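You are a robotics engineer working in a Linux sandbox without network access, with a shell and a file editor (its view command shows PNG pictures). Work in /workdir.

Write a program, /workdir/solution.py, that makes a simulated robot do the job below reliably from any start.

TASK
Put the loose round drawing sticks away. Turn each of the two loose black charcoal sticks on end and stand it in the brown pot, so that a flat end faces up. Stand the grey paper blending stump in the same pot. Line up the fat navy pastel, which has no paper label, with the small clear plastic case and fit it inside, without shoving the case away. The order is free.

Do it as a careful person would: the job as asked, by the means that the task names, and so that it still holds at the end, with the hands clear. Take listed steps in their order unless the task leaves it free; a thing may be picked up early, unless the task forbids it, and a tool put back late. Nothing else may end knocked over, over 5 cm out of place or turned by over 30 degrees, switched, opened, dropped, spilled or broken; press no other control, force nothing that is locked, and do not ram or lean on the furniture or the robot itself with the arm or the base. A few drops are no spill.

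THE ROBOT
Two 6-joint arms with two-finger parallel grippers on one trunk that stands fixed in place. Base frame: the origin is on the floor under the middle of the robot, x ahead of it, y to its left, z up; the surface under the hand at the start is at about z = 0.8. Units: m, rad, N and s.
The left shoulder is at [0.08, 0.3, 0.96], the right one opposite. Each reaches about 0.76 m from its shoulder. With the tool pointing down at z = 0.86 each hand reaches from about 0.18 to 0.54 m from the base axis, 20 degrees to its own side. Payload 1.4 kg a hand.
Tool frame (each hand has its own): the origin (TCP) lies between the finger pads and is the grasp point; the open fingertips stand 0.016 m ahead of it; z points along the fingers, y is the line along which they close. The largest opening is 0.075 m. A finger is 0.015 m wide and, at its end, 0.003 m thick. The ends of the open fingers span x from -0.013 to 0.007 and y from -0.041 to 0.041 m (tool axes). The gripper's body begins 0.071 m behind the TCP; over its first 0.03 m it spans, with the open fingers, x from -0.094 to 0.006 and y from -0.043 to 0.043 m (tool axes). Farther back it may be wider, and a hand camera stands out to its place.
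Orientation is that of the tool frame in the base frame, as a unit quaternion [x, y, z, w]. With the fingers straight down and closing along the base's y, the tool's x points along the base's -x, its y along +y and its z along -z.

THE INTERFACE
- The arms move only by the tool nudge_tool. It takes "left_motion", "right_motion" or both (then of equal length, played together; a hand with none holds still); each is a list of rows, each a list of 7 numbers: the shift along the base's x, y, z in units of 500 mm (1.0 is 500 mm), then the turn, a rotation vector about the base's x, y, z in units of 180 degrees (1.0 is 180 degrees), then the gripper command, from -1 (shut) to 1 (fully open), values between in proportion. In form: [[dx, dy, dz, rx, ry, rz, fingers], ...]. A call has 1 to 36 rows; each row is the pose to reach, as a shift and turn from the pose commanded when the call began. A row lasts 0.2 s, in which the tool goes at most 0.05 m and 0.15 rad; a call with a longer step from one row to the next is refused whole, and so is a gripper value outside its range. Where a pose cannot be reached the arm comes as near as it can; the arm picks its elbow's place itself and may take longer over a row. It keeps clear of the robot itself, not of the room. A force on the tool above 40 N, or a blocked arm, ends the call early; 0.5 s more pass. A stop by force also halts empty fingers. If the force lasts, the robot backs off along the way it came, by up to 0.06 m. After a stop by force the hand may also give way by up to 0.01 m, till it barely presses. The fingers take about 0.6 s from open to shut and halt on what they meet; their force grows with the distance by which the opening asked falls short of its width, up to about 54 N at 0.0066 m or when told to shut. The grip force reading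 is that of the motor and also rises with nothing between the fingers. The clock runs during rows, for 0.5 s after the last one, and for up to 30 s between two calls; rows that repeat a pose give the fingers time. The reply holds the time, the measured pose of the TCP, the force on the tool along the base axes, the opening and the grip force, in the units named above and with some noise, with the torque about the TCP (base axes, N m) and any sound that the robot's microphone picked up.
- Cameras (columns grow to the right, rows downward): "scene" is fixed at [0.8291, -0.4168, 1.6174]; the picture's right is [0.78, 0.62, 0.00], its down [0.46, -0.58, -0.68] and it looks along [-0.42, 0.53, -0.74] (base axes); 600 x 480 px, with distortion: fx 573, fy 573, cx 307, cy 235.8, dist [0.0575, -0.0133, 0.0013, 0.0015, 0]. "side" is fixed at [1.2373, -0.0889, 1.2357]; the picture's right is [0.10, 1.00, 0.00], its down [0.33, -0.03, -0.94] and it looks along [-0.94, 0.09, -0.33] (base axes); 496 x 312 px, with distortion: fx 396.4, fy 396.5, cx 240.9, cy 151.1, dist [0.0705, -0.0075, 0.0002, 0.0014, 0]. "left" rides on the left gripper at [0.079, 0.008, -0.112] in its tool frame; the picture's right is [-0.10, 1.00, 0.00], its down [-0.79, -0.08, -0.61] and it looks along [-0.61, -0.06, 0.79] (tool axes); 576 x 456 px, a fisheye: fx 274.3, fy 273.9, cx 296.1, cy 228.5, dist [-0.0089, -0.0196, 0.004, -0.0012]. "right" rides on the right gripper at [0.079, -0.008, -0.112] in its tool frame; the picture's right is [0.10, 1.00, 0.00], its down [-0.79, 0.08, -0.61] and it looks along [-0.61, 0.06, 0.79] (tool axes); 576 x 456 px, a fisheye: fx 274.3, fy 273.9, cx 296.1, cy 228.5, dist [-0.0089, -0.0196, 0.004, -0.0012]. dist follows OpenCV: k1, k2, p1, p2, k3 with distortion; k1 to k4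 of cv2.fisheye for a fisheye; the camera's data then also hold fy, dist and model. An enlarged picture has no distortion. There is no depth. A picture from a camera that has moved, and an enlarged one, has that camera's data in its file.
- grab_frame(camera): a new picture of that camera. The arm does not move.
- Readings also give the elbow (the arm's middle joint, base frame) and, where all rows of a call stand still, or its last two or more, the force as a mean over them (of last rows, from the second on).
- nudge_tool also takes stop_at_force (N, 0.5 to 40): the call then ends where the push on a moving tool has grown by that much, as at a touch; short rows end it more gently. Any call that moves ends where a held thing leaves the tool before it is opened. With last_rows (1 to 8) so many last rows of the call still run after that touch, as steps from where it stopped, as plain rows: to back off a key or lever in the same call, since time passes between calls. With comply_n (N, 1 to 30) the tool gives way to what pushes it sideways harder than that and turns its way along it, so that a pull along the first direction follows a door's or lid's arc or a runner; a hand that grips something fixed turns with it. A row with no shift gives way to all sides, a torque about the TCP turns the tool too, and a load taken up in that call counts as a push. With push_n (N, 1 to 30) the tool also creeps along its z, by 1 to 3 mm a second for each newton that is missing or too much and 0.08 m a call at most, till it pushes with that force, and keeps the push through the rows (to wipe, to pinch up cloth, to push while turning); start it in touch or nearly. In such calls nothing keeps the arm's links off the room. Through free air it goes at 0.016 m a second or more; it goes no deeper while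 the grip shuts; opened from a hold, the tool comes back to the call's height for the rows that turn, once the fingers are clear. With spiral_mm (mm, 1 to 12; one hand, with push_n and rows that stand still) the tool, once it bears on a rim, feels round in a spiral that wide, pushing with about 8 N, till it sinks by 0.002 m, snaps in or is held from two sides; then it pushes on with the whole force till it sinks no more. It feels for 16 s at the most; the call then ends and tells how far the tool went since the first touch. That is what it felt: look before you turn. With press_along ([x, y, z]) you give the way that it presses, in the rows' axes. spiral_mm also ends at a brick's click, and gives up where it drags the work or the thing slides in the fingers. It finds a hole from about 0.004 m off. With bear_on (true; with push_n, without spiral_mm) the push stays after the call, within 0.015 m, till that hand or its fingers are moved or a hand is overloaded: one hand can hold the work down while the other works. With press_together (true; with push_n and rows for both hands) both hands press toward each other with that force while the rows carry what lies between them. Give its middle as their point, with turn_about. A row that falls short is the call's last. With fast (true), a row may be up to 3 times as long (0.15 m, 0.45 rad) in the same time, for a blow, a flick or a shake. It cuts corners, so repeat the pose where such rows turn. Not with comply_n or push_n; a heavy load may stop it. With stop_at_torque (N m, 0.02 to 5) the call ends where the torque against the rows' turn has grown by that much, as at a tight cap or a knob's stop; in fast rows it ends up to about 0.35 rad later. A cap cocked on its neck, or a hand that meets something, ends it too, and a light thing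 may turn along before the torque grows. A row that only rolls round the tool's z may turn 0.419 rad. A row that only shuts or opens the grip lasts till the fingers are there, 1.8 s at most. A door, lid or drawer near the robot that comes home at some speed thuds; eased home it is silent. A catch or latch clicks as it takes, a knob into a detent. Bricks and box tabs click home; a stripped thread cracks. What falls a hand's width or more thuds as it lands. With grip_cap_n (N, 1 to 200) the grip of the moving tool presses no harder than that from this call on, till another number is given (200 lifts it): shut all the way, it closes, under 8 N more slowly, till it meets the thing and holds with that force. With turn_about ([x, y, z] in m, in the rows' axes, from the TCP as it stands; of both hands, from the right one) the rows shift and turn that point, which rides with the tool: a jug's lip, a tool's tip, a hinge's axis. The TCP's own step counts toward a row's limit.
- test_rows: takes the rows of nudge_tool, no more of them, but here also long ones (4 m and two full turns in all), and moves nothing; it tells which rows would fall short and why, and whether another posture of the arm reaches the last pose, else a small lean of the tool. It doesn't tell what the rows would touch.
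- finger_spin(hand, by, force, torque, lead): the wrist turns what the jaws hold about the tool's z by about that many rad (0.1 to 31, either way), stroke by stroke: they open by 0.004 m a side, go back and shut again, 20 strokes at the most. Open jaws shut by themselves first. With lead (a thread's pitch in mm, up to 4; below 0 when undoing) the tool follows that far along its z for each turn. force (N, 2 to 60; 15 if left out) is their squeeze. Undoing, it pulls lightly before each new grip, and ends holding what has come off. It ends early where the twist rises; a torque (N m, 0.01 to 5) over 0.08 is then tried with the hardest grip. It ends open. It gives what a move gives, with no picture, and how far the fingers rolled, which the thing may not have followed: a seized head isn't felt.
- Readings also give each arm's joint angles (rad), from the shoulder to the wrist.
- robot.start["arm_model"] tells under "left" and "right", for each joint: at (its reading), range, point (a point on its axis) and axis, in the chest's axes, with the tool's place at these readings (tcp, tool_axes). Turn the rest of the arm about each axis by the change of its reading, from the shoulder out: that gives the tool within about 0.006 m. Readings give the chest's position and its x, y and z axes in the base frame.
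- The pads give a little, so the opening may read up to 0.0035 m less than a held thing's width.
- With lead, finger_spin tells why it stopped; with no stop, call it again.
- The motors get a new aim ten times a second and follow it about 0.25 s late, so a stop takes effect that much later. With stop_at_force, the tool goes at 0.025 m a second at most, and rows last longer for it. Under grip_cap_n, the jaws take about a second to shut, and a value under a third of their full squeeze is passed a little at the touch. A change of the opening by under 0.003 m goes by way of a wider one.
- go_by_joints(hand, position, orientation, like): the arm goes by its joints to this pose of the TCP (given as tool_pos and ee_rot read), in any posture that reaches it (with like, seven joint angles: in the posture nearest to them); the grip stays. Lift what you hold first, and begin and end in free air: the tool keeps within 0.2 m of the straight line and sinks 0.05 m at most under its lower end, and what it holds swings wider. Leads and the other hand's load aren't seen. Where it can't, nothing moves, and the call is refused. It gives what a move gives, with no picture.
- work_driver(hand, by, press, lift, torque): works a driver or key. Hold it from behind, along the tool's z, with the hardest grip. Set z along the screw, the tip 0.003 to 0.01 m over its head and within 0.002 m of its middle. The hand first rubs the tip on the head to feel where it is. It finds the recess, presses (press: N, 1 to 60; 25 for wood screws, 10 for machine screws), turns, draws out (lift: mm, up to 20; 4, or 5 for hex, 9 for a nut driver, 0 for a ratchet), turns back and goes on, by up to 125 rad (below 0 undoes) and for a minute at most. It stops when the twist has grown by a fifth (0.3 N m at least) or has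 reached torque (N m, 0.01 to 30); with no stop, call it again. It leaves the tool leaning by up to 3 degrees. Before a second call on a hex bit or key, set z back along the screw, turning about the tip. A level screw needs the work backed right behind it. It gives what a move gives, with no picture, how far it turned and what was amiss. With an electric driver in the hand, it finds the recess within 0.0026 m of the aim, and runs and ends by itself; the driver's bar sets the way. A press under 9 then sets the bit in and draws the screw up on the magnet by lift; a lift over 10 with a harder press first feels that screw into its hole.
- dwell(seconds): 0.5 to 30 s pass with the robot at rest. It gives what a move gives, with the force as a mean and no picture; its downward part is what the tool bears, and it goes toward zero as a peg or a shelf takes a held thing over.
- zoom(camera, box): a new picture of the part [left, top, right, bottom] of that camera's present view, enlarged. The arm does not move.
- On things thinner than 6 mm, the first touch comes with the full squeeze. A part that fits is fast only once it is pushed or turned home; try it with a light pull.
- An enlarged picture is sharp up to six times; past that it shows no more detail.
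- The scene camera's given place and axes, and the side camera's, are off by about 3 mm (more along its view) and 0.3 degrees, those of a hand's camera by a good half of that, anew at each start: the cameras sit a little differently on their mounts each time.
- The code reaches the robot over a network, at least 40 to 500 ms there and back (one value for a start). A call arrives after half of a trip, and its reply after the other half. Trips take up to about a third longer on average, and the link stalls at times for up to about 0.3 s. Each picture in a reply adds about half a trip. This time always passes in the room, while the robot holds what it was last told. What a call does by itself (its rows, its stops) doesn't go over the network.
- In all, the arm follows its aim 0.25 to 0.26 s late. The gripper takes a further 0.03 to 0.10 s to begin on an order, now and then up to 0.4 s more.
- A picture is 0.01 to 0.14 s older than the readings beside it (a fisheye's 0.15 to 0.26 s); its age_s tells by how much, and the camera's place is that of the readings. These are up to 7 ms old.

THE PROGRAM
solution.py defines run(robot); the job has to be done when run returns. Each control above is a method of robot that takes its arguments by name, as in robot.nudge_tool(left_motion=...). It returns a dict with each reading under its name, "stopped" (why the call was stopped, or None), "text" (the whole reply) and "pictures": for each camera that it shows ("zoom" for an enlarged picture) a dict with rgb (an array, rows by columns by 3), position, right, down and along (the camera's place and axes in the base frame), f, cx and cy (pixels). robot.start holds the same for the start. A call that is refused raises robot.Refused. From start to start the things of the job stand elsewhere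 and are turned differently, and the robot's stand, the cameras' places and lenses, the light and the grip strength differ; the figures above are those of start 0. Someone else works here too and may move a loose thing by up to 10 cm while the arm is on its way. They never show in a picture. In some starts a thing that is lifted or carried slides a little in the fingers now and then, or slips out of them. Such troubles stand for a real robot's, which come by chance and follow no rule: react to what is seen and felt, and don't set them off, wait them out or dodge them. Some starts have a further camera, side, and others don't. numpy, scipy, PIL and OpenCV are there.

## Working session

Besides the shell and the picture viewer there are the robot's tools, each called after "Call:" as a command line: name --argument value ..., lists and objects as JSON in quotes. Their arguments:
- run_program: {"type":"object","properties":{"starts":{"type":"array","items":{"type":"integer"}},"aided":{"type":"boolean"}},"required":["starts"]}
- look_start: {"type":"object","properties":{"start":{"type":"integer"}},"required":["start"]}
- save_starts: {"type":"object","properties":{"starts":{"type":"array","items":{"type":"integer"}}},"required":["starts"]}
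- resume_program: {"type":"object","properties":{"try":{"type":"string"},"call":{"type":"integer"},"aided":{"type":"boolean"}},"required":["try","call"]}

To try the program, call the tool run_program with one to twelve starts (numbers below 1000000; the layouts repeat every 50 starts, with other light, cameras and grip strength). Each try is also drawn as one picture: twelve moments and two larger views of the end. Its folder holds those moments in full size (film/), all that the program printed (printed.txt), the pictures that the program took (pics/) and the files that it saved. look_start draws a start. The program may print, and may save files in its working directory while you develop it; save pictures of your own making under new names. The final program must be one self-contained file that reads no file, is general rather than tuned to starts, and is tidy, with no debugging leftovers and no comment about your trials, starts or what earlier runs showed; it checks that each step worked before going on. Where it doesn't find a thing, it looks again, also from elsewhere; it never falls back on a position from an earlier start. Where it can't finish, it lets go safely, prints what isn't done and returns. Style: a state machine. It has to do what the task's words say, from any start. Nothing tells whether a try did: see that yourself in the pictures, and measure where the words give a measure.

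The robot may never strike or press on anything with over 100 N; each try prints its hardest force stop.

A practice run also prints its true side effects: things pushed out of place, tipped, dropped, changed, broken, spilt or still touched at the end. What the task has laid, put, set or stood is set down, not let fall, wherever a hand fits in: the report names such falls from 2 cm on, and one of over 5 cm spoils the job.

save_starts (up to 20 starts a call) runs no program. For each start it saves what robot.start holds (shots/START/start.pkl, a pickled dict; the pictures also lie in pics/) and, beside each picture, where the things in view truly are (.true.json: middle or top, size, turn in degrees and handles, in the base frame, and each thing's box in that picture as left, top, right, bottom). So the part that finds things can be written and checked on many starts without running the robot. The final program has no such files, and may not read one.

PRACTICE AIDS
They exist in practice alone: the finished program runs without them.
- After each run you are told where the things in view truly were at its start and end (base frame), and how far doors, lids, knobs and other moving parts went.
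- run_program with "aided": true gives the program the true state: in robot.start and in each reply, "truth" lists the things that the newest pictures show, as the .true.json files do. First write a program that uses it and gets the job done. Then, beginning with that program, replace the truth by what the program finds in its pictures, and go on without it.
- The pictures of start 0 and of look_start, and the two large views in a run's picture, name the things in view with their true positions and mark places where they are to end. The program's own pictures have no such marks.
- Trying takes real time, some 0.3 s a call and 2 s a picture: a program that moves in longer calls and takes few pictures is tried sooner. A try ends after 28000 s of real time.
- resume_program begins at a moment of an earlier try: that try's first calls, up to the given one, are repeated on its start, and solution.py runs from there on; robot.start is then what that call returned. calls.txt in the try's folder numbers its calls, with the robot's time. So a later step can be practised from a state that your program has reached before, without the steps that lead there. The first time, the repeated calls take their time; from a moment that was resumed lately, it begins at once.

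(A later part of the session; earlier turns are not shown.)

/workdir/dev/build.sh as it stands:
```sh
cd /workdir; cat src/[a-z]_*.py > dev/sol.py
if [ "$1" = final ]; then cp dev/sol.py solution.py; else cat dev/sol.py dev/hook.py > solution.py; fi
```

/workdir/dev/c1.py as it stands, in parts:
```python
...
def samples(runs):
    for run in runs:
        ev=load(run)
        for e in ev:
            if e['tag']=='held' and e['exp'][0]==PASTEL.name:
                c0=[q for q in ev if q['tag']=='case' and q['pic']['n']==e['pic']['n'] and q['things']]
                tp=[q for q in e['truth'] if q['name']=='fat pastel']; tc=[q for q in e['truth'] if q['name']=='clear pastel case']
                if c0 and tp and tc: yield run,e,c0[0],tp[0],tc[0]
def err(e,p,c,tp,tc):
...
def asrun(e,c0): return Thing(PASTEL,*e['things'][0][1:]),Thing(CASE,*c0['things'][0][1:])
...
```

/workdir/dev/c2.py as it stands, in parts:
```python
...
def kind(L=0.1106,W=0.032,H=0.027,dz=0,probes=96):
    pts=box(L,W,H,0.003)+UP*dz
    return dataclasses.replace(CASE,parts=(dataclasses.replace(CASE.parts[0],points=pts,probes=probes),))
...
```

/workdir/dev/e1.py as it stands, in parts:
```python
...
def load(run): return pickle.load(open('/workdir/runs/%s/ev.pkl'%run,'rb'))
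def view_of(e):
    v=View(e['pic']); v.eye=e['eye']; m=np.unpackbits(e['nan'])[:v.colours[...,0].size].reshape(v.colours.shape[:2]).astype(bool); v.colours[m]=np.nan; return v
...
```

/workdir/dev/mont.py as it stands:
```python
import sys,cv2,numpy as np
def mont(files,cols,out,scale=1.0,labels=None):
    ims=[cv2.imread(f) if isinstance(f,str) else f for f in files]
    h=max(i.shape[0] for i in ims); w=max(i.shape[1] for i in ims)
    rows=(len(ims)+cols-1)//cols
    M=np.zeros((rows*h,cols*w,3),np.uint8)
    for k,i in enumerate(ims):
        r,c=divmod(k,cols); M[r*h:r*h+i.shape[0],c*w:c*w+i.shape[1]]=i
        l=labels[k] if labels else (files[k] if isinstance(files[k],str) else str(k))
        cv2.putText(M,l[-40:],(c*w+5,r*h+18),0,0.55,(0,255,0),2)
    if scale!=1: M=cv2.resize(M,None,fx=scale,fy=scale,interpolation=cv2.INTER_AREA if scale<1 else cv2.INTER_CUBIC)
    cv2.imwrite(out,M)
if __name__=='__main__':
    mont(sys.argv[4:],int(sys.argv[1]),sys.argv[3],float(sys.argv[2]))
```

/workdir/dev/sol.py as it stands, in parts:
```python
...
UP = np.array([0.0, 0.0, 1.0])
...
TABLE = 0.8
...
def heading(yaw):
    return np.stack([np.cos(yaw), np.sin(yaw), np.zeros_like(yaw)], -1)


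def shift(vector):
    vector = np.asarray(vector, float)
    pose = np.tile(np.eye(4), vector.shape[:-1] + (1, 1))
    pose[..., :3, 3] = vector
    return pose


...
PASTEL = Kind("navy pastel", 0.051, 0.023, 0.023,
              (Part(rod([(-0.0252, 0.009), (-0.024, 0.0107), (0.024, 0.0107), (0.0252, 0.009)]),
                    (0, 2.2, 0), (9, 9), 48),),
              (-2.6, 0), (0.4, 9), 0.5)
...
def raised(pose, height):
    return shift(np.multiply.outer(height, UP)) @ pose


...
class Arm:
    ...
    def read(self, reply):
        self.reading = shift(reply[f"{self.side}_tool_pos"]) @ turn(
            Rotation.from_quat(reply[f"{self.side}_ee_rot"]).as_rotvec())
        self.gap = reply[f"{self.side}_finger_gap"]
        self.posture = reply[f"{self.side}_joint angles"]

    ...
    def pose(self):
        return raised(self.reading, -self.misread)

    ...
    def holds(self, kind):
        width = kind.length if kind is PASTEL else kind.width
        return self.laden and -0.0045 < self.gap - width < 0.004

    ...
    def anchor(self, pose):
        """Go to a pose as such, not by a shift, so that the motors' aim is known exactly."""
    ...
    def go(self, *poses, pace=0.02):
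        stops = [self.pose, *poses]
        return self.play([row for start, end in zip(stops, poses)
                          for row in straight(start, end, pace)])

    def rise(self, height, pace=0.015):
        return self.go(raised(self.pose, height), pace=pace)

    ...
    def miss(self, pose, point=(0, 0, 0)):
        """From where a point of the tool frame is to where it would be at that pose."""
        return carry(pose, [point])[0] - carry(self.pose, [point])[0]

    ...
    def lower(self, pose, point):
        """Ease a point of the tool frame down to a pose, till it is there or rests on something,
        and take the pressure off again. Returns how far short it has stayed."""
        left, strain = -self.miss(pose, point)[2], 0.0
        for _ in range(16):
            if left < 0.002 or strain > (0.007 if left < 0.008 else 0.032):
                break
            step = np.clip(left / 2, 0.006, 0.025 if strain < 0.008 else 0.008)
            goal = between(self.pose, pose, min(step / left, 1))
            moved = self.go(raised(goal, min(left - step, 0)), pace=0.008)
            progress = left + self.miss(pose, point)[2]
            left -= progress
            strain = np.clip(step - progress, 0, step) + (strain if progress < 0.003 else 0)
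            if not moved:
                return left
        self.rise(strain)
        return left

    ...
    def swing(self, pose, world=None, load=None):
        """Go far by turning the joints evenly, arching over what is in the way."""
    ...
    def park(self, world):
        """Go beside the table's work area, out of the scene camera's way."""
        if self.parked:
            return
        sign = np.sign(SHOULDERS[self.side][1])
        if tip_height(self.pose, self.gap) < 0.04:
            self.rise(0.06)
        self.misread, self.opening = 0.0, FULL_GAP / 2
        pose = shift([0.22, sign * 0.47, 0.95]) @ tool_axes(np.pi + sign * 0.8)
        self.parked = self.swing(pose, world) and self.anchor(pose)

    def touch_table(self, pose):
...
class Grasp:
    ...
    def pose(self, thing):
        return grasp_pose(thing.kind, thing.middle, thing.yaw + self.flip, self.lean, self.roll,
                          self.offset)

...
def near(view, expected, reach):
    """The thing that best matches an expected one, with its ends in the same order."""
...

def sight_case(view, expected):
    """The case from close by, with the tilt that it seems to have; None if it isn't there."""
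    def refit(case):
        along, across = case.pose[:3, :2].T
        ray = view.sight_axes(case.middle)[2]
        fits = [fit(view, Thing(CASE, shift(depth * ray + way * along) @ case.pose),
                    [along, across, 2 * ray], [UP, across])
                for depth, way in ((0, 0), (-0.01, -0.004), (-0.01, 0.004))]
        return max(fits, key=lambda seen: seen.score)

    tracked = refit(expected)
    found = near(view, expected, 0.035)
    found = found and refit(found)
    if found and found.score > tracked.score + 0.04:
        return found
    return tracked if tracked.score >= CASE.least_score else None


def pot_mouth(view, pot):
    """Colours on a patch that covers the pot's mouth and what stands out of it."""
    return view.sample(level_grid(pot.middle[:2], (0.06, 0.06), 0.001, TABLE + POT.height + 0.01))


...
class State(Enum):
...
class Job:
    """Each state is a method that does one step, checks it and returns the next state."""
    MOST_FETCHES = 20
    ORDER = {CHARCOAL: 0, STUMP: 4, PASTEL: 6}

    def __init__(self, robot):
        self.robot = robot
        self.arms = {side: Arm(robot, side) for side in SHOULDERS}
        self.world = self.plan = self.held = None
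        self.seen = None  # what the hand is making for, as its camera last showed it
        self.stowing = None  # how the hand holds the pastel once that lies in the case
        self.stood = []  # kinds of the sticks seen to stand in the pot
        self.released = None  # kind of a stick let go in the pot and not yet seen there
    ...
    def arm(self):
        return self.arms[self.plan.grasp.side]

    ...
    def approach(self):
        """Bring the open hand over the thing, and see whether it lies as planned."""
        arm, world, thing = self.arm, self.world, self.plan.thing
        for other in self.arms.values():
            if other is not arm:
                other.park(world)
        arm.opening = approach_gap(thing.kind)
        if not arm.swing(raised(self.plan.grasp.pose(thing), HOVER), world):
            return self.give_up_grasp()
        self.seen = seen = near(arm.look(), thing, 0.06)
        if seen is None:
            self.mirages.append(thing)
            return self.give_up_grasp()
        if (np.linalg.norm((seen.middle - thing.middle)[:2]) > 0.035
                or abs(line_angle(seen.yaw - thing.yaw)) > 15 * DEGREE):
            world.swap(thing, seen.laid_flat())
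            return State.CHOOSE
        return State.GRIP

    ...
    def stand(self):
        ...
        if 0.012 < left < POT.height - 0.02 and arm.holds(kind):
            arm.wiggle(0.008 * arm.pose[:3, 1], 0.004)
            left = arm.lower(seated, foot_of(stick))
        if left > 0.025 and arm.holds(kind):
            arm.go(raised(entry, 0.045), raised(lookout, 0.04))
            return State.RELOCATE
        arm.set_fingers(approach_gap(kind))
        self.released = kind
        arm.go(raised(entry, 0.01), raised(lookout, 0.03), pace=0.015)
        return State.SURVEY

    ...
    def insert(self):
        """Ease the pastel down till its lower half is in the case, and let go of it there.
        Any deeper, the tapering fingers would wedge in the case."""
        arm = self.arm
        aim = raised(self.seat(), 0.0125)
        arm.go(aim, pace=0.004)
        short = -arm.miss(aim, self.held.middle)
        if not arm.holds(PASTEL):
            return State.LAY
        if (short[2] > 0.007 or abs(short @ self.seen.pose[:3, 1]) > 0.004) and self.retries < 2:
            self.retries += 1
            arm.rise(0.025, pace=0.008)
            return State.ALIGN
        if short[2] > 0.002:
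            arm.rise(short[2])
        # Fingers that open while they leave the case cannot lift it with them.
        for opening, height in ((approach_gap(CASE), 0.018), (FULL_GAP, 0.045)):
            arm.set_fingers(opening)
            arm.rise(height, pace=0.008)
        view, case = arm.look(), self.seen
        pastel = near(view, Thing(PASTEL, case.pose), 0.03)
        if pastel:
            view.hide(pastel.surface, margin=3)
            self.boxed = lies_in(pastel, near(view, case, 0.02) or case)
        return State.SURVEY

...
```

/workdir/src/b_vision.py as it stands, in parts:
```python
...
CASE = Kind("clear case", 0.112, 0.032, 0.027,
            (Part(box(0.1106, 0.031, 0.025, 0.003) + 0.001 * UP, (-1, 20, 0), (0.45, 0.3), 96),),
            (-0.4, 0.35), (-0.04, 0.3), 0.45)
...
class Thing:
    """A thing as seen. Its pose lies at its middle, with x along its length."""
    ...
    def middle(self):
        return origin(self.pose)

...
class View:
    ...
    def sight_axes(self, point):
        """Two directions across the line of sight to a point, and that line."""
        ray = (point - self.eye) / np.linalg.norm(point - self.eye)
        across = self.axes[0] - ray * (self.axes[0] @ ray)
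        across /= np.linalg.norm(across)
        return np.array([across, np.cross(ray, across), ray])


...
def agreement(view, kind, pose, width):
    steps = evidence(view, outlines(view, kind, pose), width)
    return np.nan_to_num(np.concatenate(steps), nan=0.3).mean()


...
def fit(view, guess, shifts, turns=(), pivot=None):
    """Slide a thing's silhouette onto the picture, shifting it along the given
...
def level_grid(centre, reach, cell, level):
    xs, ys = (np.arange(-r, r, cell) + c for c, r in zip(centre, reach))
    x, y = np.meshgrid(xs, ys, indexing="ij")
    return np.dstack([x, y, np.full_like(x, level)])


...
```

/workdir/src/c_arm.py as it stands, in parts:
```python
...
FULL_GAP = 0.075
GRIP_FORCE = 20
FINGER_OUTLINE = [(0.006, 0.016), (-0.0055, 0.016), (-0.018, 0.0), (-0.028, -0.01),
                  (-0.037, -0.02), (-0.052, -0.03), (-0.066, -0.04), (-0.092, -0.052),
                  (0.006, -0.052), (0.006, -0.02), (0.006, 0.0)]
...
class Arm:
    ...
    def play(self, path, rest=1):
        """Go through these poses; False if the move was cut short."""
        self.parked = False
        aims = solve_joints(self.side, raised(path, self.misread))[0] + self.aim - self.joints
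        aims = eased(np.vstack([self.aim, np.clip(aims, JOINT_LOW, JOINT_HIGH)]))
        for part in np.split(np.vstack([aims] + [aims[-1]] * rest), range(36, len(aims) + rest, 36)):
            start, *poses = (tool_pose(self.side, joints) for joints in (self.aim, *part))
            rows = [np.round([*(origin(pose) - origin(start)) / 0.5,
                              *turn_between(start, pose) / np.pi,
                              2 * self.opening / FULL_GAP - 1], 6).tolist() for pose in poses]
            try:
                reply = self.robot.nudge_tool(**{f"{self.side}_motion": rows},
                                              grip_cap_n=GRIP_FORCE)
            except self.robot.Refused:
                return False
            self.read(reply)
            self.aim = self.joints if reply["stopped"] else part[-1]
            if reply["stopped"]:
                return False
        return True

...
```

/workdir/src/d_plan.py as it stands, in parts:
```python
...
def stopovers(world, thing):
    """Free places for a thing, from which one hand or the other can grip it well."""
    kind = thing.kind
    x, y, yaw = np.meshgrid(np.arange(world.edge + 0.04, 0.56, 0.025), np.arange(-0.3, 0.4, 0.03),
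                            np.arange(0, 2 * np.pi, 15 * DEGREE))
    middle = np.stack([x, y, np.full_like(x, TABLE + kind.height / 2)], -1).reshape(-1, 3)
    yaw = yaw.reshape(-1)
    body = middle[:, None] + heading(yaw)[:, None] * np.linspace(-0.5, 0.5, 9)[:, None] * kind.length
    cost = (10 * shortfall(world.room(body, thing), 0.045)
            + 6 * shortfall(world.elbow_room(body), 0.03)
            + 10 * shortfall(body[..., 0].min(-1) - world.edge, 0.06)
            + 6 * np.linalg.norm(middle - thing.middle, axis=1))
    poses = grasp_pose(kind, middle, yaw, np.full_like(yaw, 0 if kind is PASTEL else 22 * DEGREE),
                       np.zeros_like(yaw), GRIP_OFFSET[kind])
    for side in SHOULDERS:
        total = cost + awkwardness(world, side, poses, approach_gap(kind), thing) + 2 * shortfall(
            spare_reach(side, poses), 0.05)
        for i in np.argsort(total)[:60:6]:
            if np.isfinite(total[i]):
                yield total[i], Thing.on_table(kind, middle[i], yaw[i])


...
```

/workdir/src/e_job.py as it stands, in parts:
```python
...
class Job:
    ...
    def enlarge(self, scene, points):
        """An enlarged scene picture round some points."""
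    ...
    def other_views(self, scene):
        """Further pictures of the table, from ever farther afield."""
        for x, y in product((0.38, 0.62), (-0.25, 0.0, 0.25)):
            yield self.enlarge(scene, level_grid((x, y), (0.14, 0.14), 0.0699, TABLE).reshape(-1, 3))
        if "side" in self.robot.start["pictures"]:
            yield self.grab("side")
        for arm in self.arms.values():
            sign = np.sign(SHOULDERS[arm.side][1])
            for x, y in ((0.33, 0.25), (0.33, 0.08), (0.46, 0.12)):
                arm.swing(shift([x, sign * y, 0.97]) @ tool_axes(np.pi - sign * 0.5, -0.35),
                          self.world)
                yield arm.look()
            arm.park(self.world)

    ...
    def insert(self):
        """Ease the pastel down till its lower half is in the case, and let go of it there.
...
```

View /tmp/e.png

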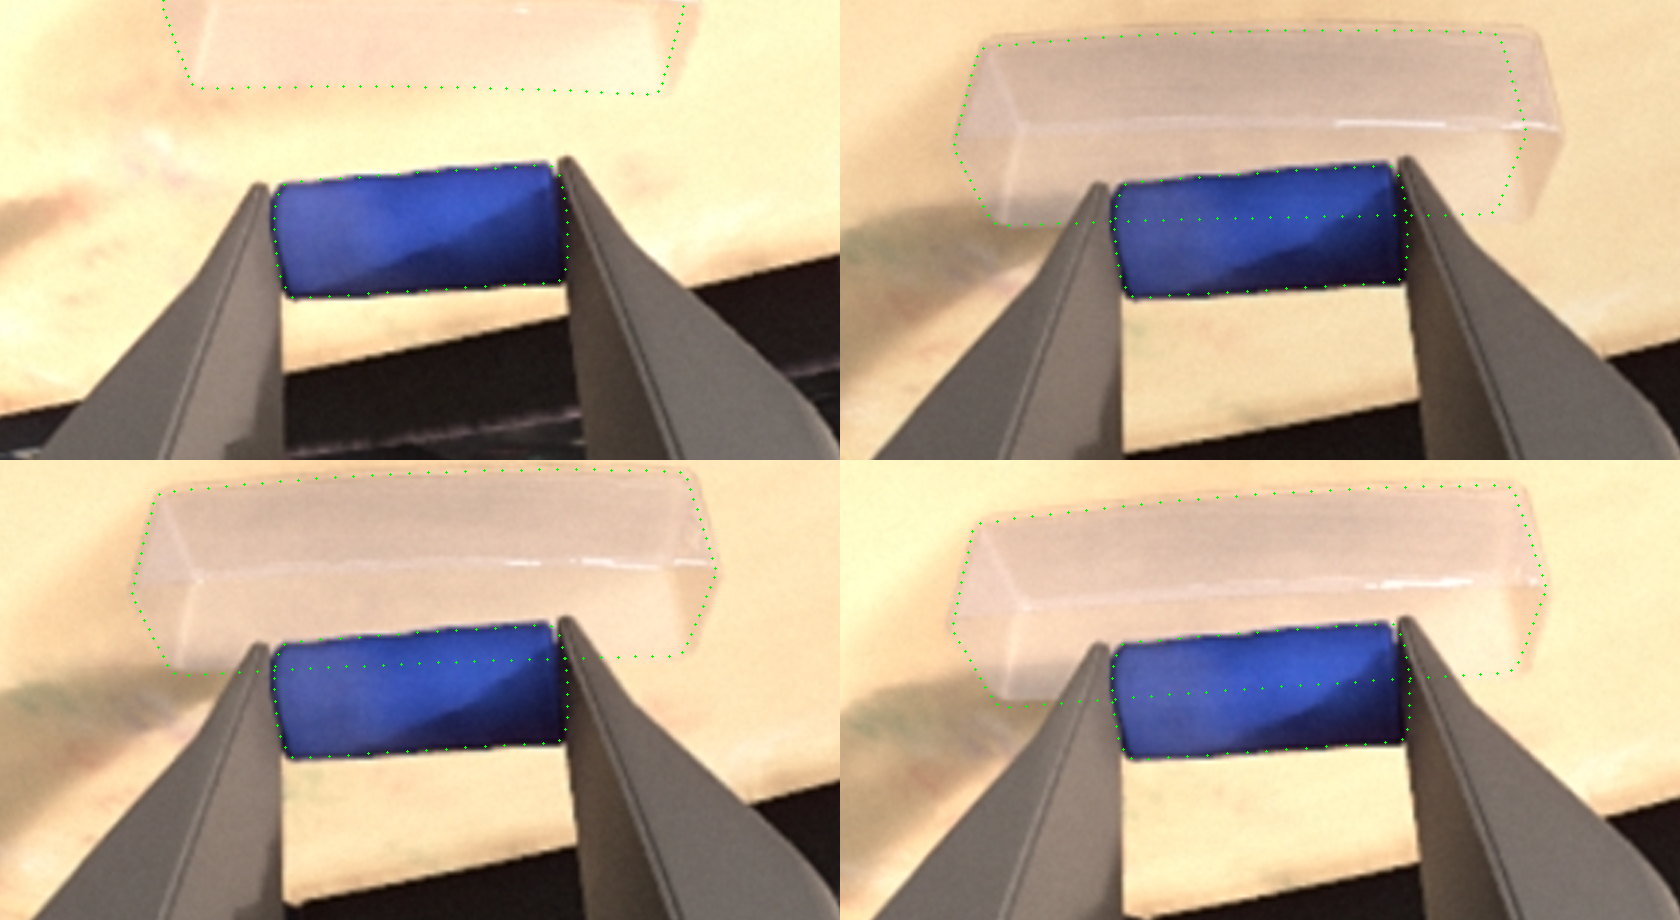

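```bash
cd /workdir/dev; cat c1.py; python3 - <<'E'
from e1 import *
ev=load('018_start11')
for n in (143,161):
    e=[e for e in ev if e.get('pic',{}).get('n')==n and e['tag']=='case'][0]; v=view_of(e); c=Thing(CASE,e['things'][0][1]); ex=Thing(CASE,e['exp'][1])
    along,across=c.pose[:3,:2].T; ray=v.sight_axes(c.middle)[2]
    for depth,way in ((0,0),(-0.005,0.002),(-0.005,-0.002),(-0.01,0.004),(-0.01,0),(-0.015,0.004)):
        t=fit(v,Thing(CASE,shift(depth*ray+way*along)@c.pose),[along,across,2*ray],[UP,across]); d=t.middle-c.middle
        print(n,depth,way,'along %.1f ray %.1f'%(1000*d@along,1000*d@ray),'s%.3f'%t.score,['%.3f'%agreement(v,CASE,t.pose,w) for w in (0.0007,0.001,0.0015,0.0025)])
E
```

```text
import sys,glob; sys.path.insert(0,'/workdir/dev')
from e1 import *
import sol
def samples(runs):
    for run in runs:
        ev=load(run)
        for e in ev:
            if e['tag']=='held' and e['exp'][0]==PASTEL.name:
                c0=[q for q in ev if q['tag']=='case' and q['pic']['n']==e['pic']['n'] and q['things']]
                tp=[q for q in e['truth'] if q['name']=='fat pastel']; tc=[q for q in e['truth'] if q['name']=='clear pastel case']
                if c0 and tp and tc: yield run,e,c0[0],tp[0],tc[0]
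def err(e,p,c,tp,tc):
    ax=turn(c.yaw*UP)[:3,:3]
    if ax[:,1]@e['tool'][:3,0]<0: ax=ax*[-1,-1,1]
    y=np.radians(tc['yaw']); y+=np.pi*(heading(y)@ax[:,0]<0)
    cax=c.pose[:3,:3]*(1 if c.pose[:3,0]@ax[:,0]>0 else np.array([-1,-1,1]))
    est=(p.middle-c.middle)@cax; tr=(np.array(tp['centre'])-tc['centre']-UP*0.0005)@turn(y*UP)[:3,:3]
    pa=cax.T@p.pose[:3,0]
    dy=line_angle(np.arctan2(pa[1],pa[0])-np.radians(tp['yaw']-tc['yaw']))/DEGREE
    return np.r_[(est-tr)*1e3,dy,tr[2]*1e3]
def table(runs,fn):
    R={}
    for run,e,c0,tp,tc in samples(runs):
        p,c=fn(e,c0); R.setdefault(run,[]).append(np.r_[err(e,p,c,tp,tc),c.score,p.score,np.arcsin(c.pose[2,0])/DEGREE])
    M=[]
    for run,r in R.items():
        r=np.array(r); l=r[(r[:,4]<45)&(r[:,4]>17)]
        if len(l): M.append(np.median(l,0)); print(run,len(l),'med',np.round(M[-1][[0,1,2,3,7]],1),'sd',np.round(l.std(0)[[0,1,2,3,7]],1),'s',np.round(M[-1][5:7],2),'hi',np.round(r[r[:,4]>=45].mean(0)[:4],1) if (r[:,4]>=45).any() else '')
    print('mean',np.round(np.mean(M,0)[:4],1),'sd',np.round(np.std(M,0)[:4],1))
def asrun(e,c0): return Thing(PASTEL,*e['things'][0][1:]),Thing(CASE,*c0['things'][0][1:])
def free(e,c0):
    p,c=asrun(e,c0); v=view_of(c0); r=v.sight_axes(c.middle)[2]; x,y=c.pose[:3,:2].T
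    fs=[fit(v,Thing(CASE,shift(d*r+a*x)@c.pose),[x,y,2*r],[UP,y+0*x,]) for d,a in ((0,0),(-.012,.004),(-.012,-.004))]
    return p,max(fs,key=lambda t:t.score)
if __name__=='__main__':
    runs=[r.split('/')[-1] for a in sys.argv[1:] for r in sorted(glob.glob('/workdir/runs/%s*'%a))]
    table(runs,asrun)
143 0 0 along 0.0 ray 0.0 s0.640 ['0.578', '0.632', '0.676', '0.697']
143 -0.005 0.002 along 4.3 ray -8.9 s0.612 ['0.602', '0.657', '0.697', '0.715']
143 -0.005 -0.002 along 0.0 ray -0.5 s0.642 ['0.579', '0.634', '0.677', '0.697']
143 -0.01 0.004 along 4.0 ray -8.9 s0.612 ['0.606', '0.659', '0.696', '0.721']
143 -0.01 0 along 4.3 ray -10.4 s0.591 ['0.606', '0.653', '0.681', '0.698']
143 -0.015 0.004 along 3.8 ray -9.2 s0.596 ['0.610', '0.653', '0.688', '0.712']
161 0 0 along -0.3 ray 0.0 s0.609 ['0.577', '0.631', '0.663', '0.679']
161 -0.005 0.002 along -0.5 ray 0.0 s0.617 ['0.578', '0.631', '0.663', '0.681']
161 -0.005 -0.002 along -0.5 ray 0.0 s0.617 ['0.578', '0.631', '0.663', '0.681']
161 -0.01 0.004 along -0.2 ray -0.3 s0.591 ['0.578', '0.627', '0.656', '0.670']
161 -0.01 0 along 0.0 ray 0.0 s0.603 ['0.572', '0.626', '0.659', '0.673']
161 -0.015 0.004 along 1.6 ray -5.9 s0.556 ['0.505', '0.550', '0.581', '0.597']
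```

```bash
cd /workdir/dev; cat > c5.py <<'E'
from c1 import *
import pickle
runs=[r.split('/')[-1] for a in ('012','013','014','018','019') for r in sorted(glob.glob('/workdir/runs/%s*'%a))]
out=[]
for run,e,c0,tp,tc in samples(runs[int(sys.argv[1])::2]):
    if abs(tc.get('tilt',0))>3: continue
    p,c=asrun(e,c0); v=view_of(c0); ex=Thing(CASE,c0['exp'][1]); cands=[]
    for src,case in enumerate((ex,near(v,ex,0.035))):
        if case is None: continue
        along,across=case.pose[:3,:2].T; ray=v.sight_axes(case.middle)[2]
        for depth,way in ((0,0),(-0.01,-0.004),(-0.01,0.004)):
            t=fit(v,Thing(CASE,shift(depth*ray+way*along)@case.pose),[along,across,2*ray],[UP,across])
            cands.append(np.r_[src,t.score,[agreement(v,CASE,t.pose,w) for w in (0.0007,0.001,0.0015)],1000*(t.middle-ex.middle)@ray,err(e,p,t,tp,tc)])
    out.append((run,e['pic']['n'],np.array(cands)))
pickle.dump(out,open('/tmp/c5_%s.pkl'%sys.argv[1],'wb'))
E
(python3 c5.py 0 & python3 c5.py 1; wait); cat > c6.py <<'E'
import pickle,numpy as np
D=[d for i in (0,1) for d in pickle.load(open('/tmp/c5_%d.pkl'%i,'rb')) if 15<d[2][0,-1]<45]
print(len(D))
def ev(name,key,bonus=0.04):
    E=[]
    for run,n,c in D:
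        k=key(c)-bonus*c[:,0]; E.append(c[np.argmax(k),6:10])
    E=np.array(E); a=np.abs(E[:,1]); print('%-14s'%name,'mean',E.mean(0).round(1),'sd',E.std(0).round(2),'across>2.5: %d >3.5: %d >5: %d'%((a>2.5).sum(),(a>3.5).sum(),(a>5).sum()))
for b in (0.04,0.0,0.02):
    ev('sure %.2f'%b,lambda c:c[:,1],b)
    for i in (2,3,4): ev('agr%d %.2f'%(i,b),lambda c:c[:,i],b)
    ev('mix',lambda c:c[:,3]+0.3*c[:,1],b)
    ev('near',lambda c:c[:,3]-0.002*c[:,5],b)
E
python3 c6.py
```

```text
149
sure 0.04      mean [ 0.2 -0.1 -0.2 -0.3] sd [0.95 1.68 1.7  1.99] across>2.5: 16 >3.5: 4 >5: 2
agr2 0.04      mean [ 0.2 -0.1 -0.2 -0.3] sd [0.98 1.63 1.64 1.93] across>2.5: 18 >3.5: 4 >5: 2
agr3 0.04      mean [ 0.2 -0.1 -0.2 -0.4] sd [1.04 1.64 1.66 2.03] across>2.5: 16 >3.5: 4 >5: 2
agr4 0.04      mean [ 0.2 -0.1 -0.2 -0.4] sd [0.92 1.57 1.62 1.91] across>2.5: 15 >3.5: 3 >5: 1
mix            mean [ 0.2 -0.1 -0.2 -0.3] sd [1.04 1.64 1.66 2.  ] across>2.5: 17 >3.5: 4 >5: 2
near           mean [ 0.1 -0.1 -0.3 -0.3] sd [0.91 1.57 1.62 1.98] across>2.5: 14 >3.5: 3 >5: 1
sure 0.00      mean [ 0.1 -0.1 -0.2 -0.2] sd [1.   1.69 1.71 1.83] across>2.5: 17 >3.5: 5 >5: 2
agr2 0.00      mean [ 0.  -0.1 -0.3 -0.1] sd [0.84 1.54 1.57 1.8 ] across>2.5: 16 >3.5: 3 >5: 1
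agr3 0.00      mean [ 0.1 -0.1 -0.3 -0.2] sd [0.89 1.57 1.62 1.84] across>2.5: 15 >3.5: 4 >5: 1
agr4 0.00      mean [ 0.1 -0.1 -0.2 -0.2] sd [0.97 1.59 1.64 1.85] across>2.5: 15 >3.5: 4 >5: 1
mix            mean [ 0.  -0.1 -0.3 -0.1] sd [0.9  1.58 1.62 1.81] across>2.5: 16 >3.5: 4 >5: 1
near           mean [ 0.  -0.2 -0.3 -0.1] sd [0.89 1.55 1.61 1.88] across>2.5: 14 >3.5: 3 >5: 0
sure 0.02      mean [ 0.2 -0.1 -0.2 -0.3] sd [0.95 1.68 1.7  1.99] across>2.5: 16 >3.5: 4 >5: 2
agr2 0.02      mean [ 0.2 -0.1 -0.2 -0.3] sd [0.98 1.63 1.64 1.93] across>2.5: 18 >3.5: 4 >5: 2
agr3 0.02      mean [ 0.2 -0.1 -0.2 -0.4] sd [1.04 1.64 1.66 2.03] across>2.5: 16 >3.5: 4 >5: 2
agr4 0.02      mean [ 0.2 -0.1 -0.2 -0.4] sd [0.92 1.57 1.62 1.91] across>2.5: 15 >3.5: 3 >5: 1
mix            mean [ 0.2 -0.1 -0.2 -0.3] sd [1.04 1.64 1.66 2.  ] across>2.5: 17 >3.5: 4 >5: 2
near           mean [ 0.1 -0.1 -0.3 -0.3] sd [0.91 1.56 1.61 1.96] across>2.5: 14 >3.5: 3 >5: 1
```

```bash
cd /workdir; python3 - <<'E'
p='src/e_job.py'; s=open(p).read()
old=s[s.index('def sight_case('):s.index('def pot_mouth(')]
new='''def sight_case(view, expected):
    """The case from close by, with the tilt that it seems to have; None if it isn't there.
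    Nearer fits are favoured, since the inner faces of its walls outline a case farther off."""
    def merit(case):
        return agreement(view, CASE, case.pose, 0.001) - 2 * np.linalg.norm(case.middle - view.eye)

    fits = []
    for case in filter(None, (expected, near(view, expected, 0.035))):
        along, across = case.pose[:3, :2].T
        ray = view.sight_axes(case.middle)[2]
        fits += [fit(view, Thing(CASE, shift(depth * ray + way * along) @ case.pose),
                     [along, across, 2 * ray], [UP, across])
                 for depth, way in ((0, 0), (-0.01, -0.004), (-0.01, 0.004))]
    return max((case for case in fits if case.score >= CASE.least_score), key=merit, default=None)


'''
s=s.replace(old,new)
s=s.replace('''        if seen is None:
            self.mirages.append(thing)''','''        if seen is None or seen.score < self.CONFIRMING_SCORE:
            self.mirages.append(thing)''')
s=s.replace('''    MOST_FETCHES = 20
''','''    MOST_FETCHES = 20
    CONFIRMING_SCORE = 0.57
''')
s=s.replace('''        arm.go(raised(entry, 0.01), raised(lookout, 0.03), pace=0.015)
''','''        arm.go(raised(entry, 0.01), raised(lookout, 0.01), pace=0.015)
''')
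old=s[s.index('        arm.go(aim, pace=0.004)'):s.index('            self.retries += 1\n            arm.rise(0.025')]
new='''        for _ in range(2):  # sticky joints may leave it short at first
            arm.go(aim, pace=0.004)
            short = -arm.miss(aim, self.held.middle)
            astray = abs(short @ self.seen.pose[:3, 1])
            if not 0.003 < short[2] < 0.007 or astray > 0.0025:
                break
        if not arm.holds(PASTEL):
            return State.LAY
        if (short[2] > 0.007 or astray > 0.004) and self.retries < 2:
'''
s=s.replace(old,new)
s=s.replace('''        if short[2] > 0.002:
            arm.rise(short[2])
''','''        if short[2] > 0.003:
            arm.rise(short[2] / 2)
''')
open(p,'w').write(s)
p='src/c_arm.py'; s=open(p).read()
s=s.replace("        self.rise(strain)\n","        self.rise(0.7 * strain)\n")
s=s.replace("""        self.parked = self.swing(pose, world) and self.anchor(pose)
""","""        self.parked = any(self.swing(pose, world) and self.anchor(pose) for _ in range(3))
""")
open(p,'w').write(s)
E
sh dev/build.sh; awk 'length>100{print FILENAME":"FNR": "length}' src/*.py; python3 -m pyflakes dev/sol.py 2>&1 | head
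```

```text
src/c_arm.py:159: 101
src/d_plan.py:221: 101
src/e_job.py:200: 101
python3.13: No module named pyflakes
```

```bash
cd /workdir; python3 - <<'E'
p='src/c_arm.py'; s=open(p).read()
s=s.replace("""        for part in np.split(np.vstack([aims] + [aims[-1]] * rest), range(36, len(aims) + rest, 36)):
""","""        aims = np.vstack([aims] + [aims[-1]] * rest)
        for part in np.split(aims, range(MOST_ROWS, len(aims), MOST_ROWS)):
""")
s=s.replace("GRIP_FORCE = 20\n","GRIP_FORCE = 20\nMOST_ROWS = 36\n")
open(p,'w').write(s)
p='src/d_plan.py'; s=open(p).read()
s=s.replace("""    body = middle[:, None] + heading(yaw)[:, None] * np.linspace(-0.5, 0.5, 9)[:, None] * kind.length
""","""    spine = np.linspace(-0.5, 0.5, 9)[:, None] * kind.length
    body = middle[:, None] + heading(yaw)[:, None] * spine
""")
open(p,'w').write(s)
p='src/e_job.py'; s=open(p).read()
s=s.replace("""        for x, y in product((0.38, 0.62), (-0.25, 0.0, 0.25)):
            yield self.enlarge(scene, level_grid((x, y), (0.14, 0.14), 0.0699, TABLE).reshape(-1, 3))
""","""        for centre in product((0.38, 0.62), (-0.25, 0.0, 0.25)):
            patch = level_grid(centre, (0.14, 0.14), 0.0699, TABLE)
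            yield self.enlarge(scene, patch.reshape(-1, 3))
""")
open(p,'w').write(s)
E
sh dev/build.sh; awk 'length>100{print FILENAME":"FNR": "length}' src/*.py; python3 -c "import sys; sys.path.insert(0,'dev'); import sol"
```

```text
(no output)
```

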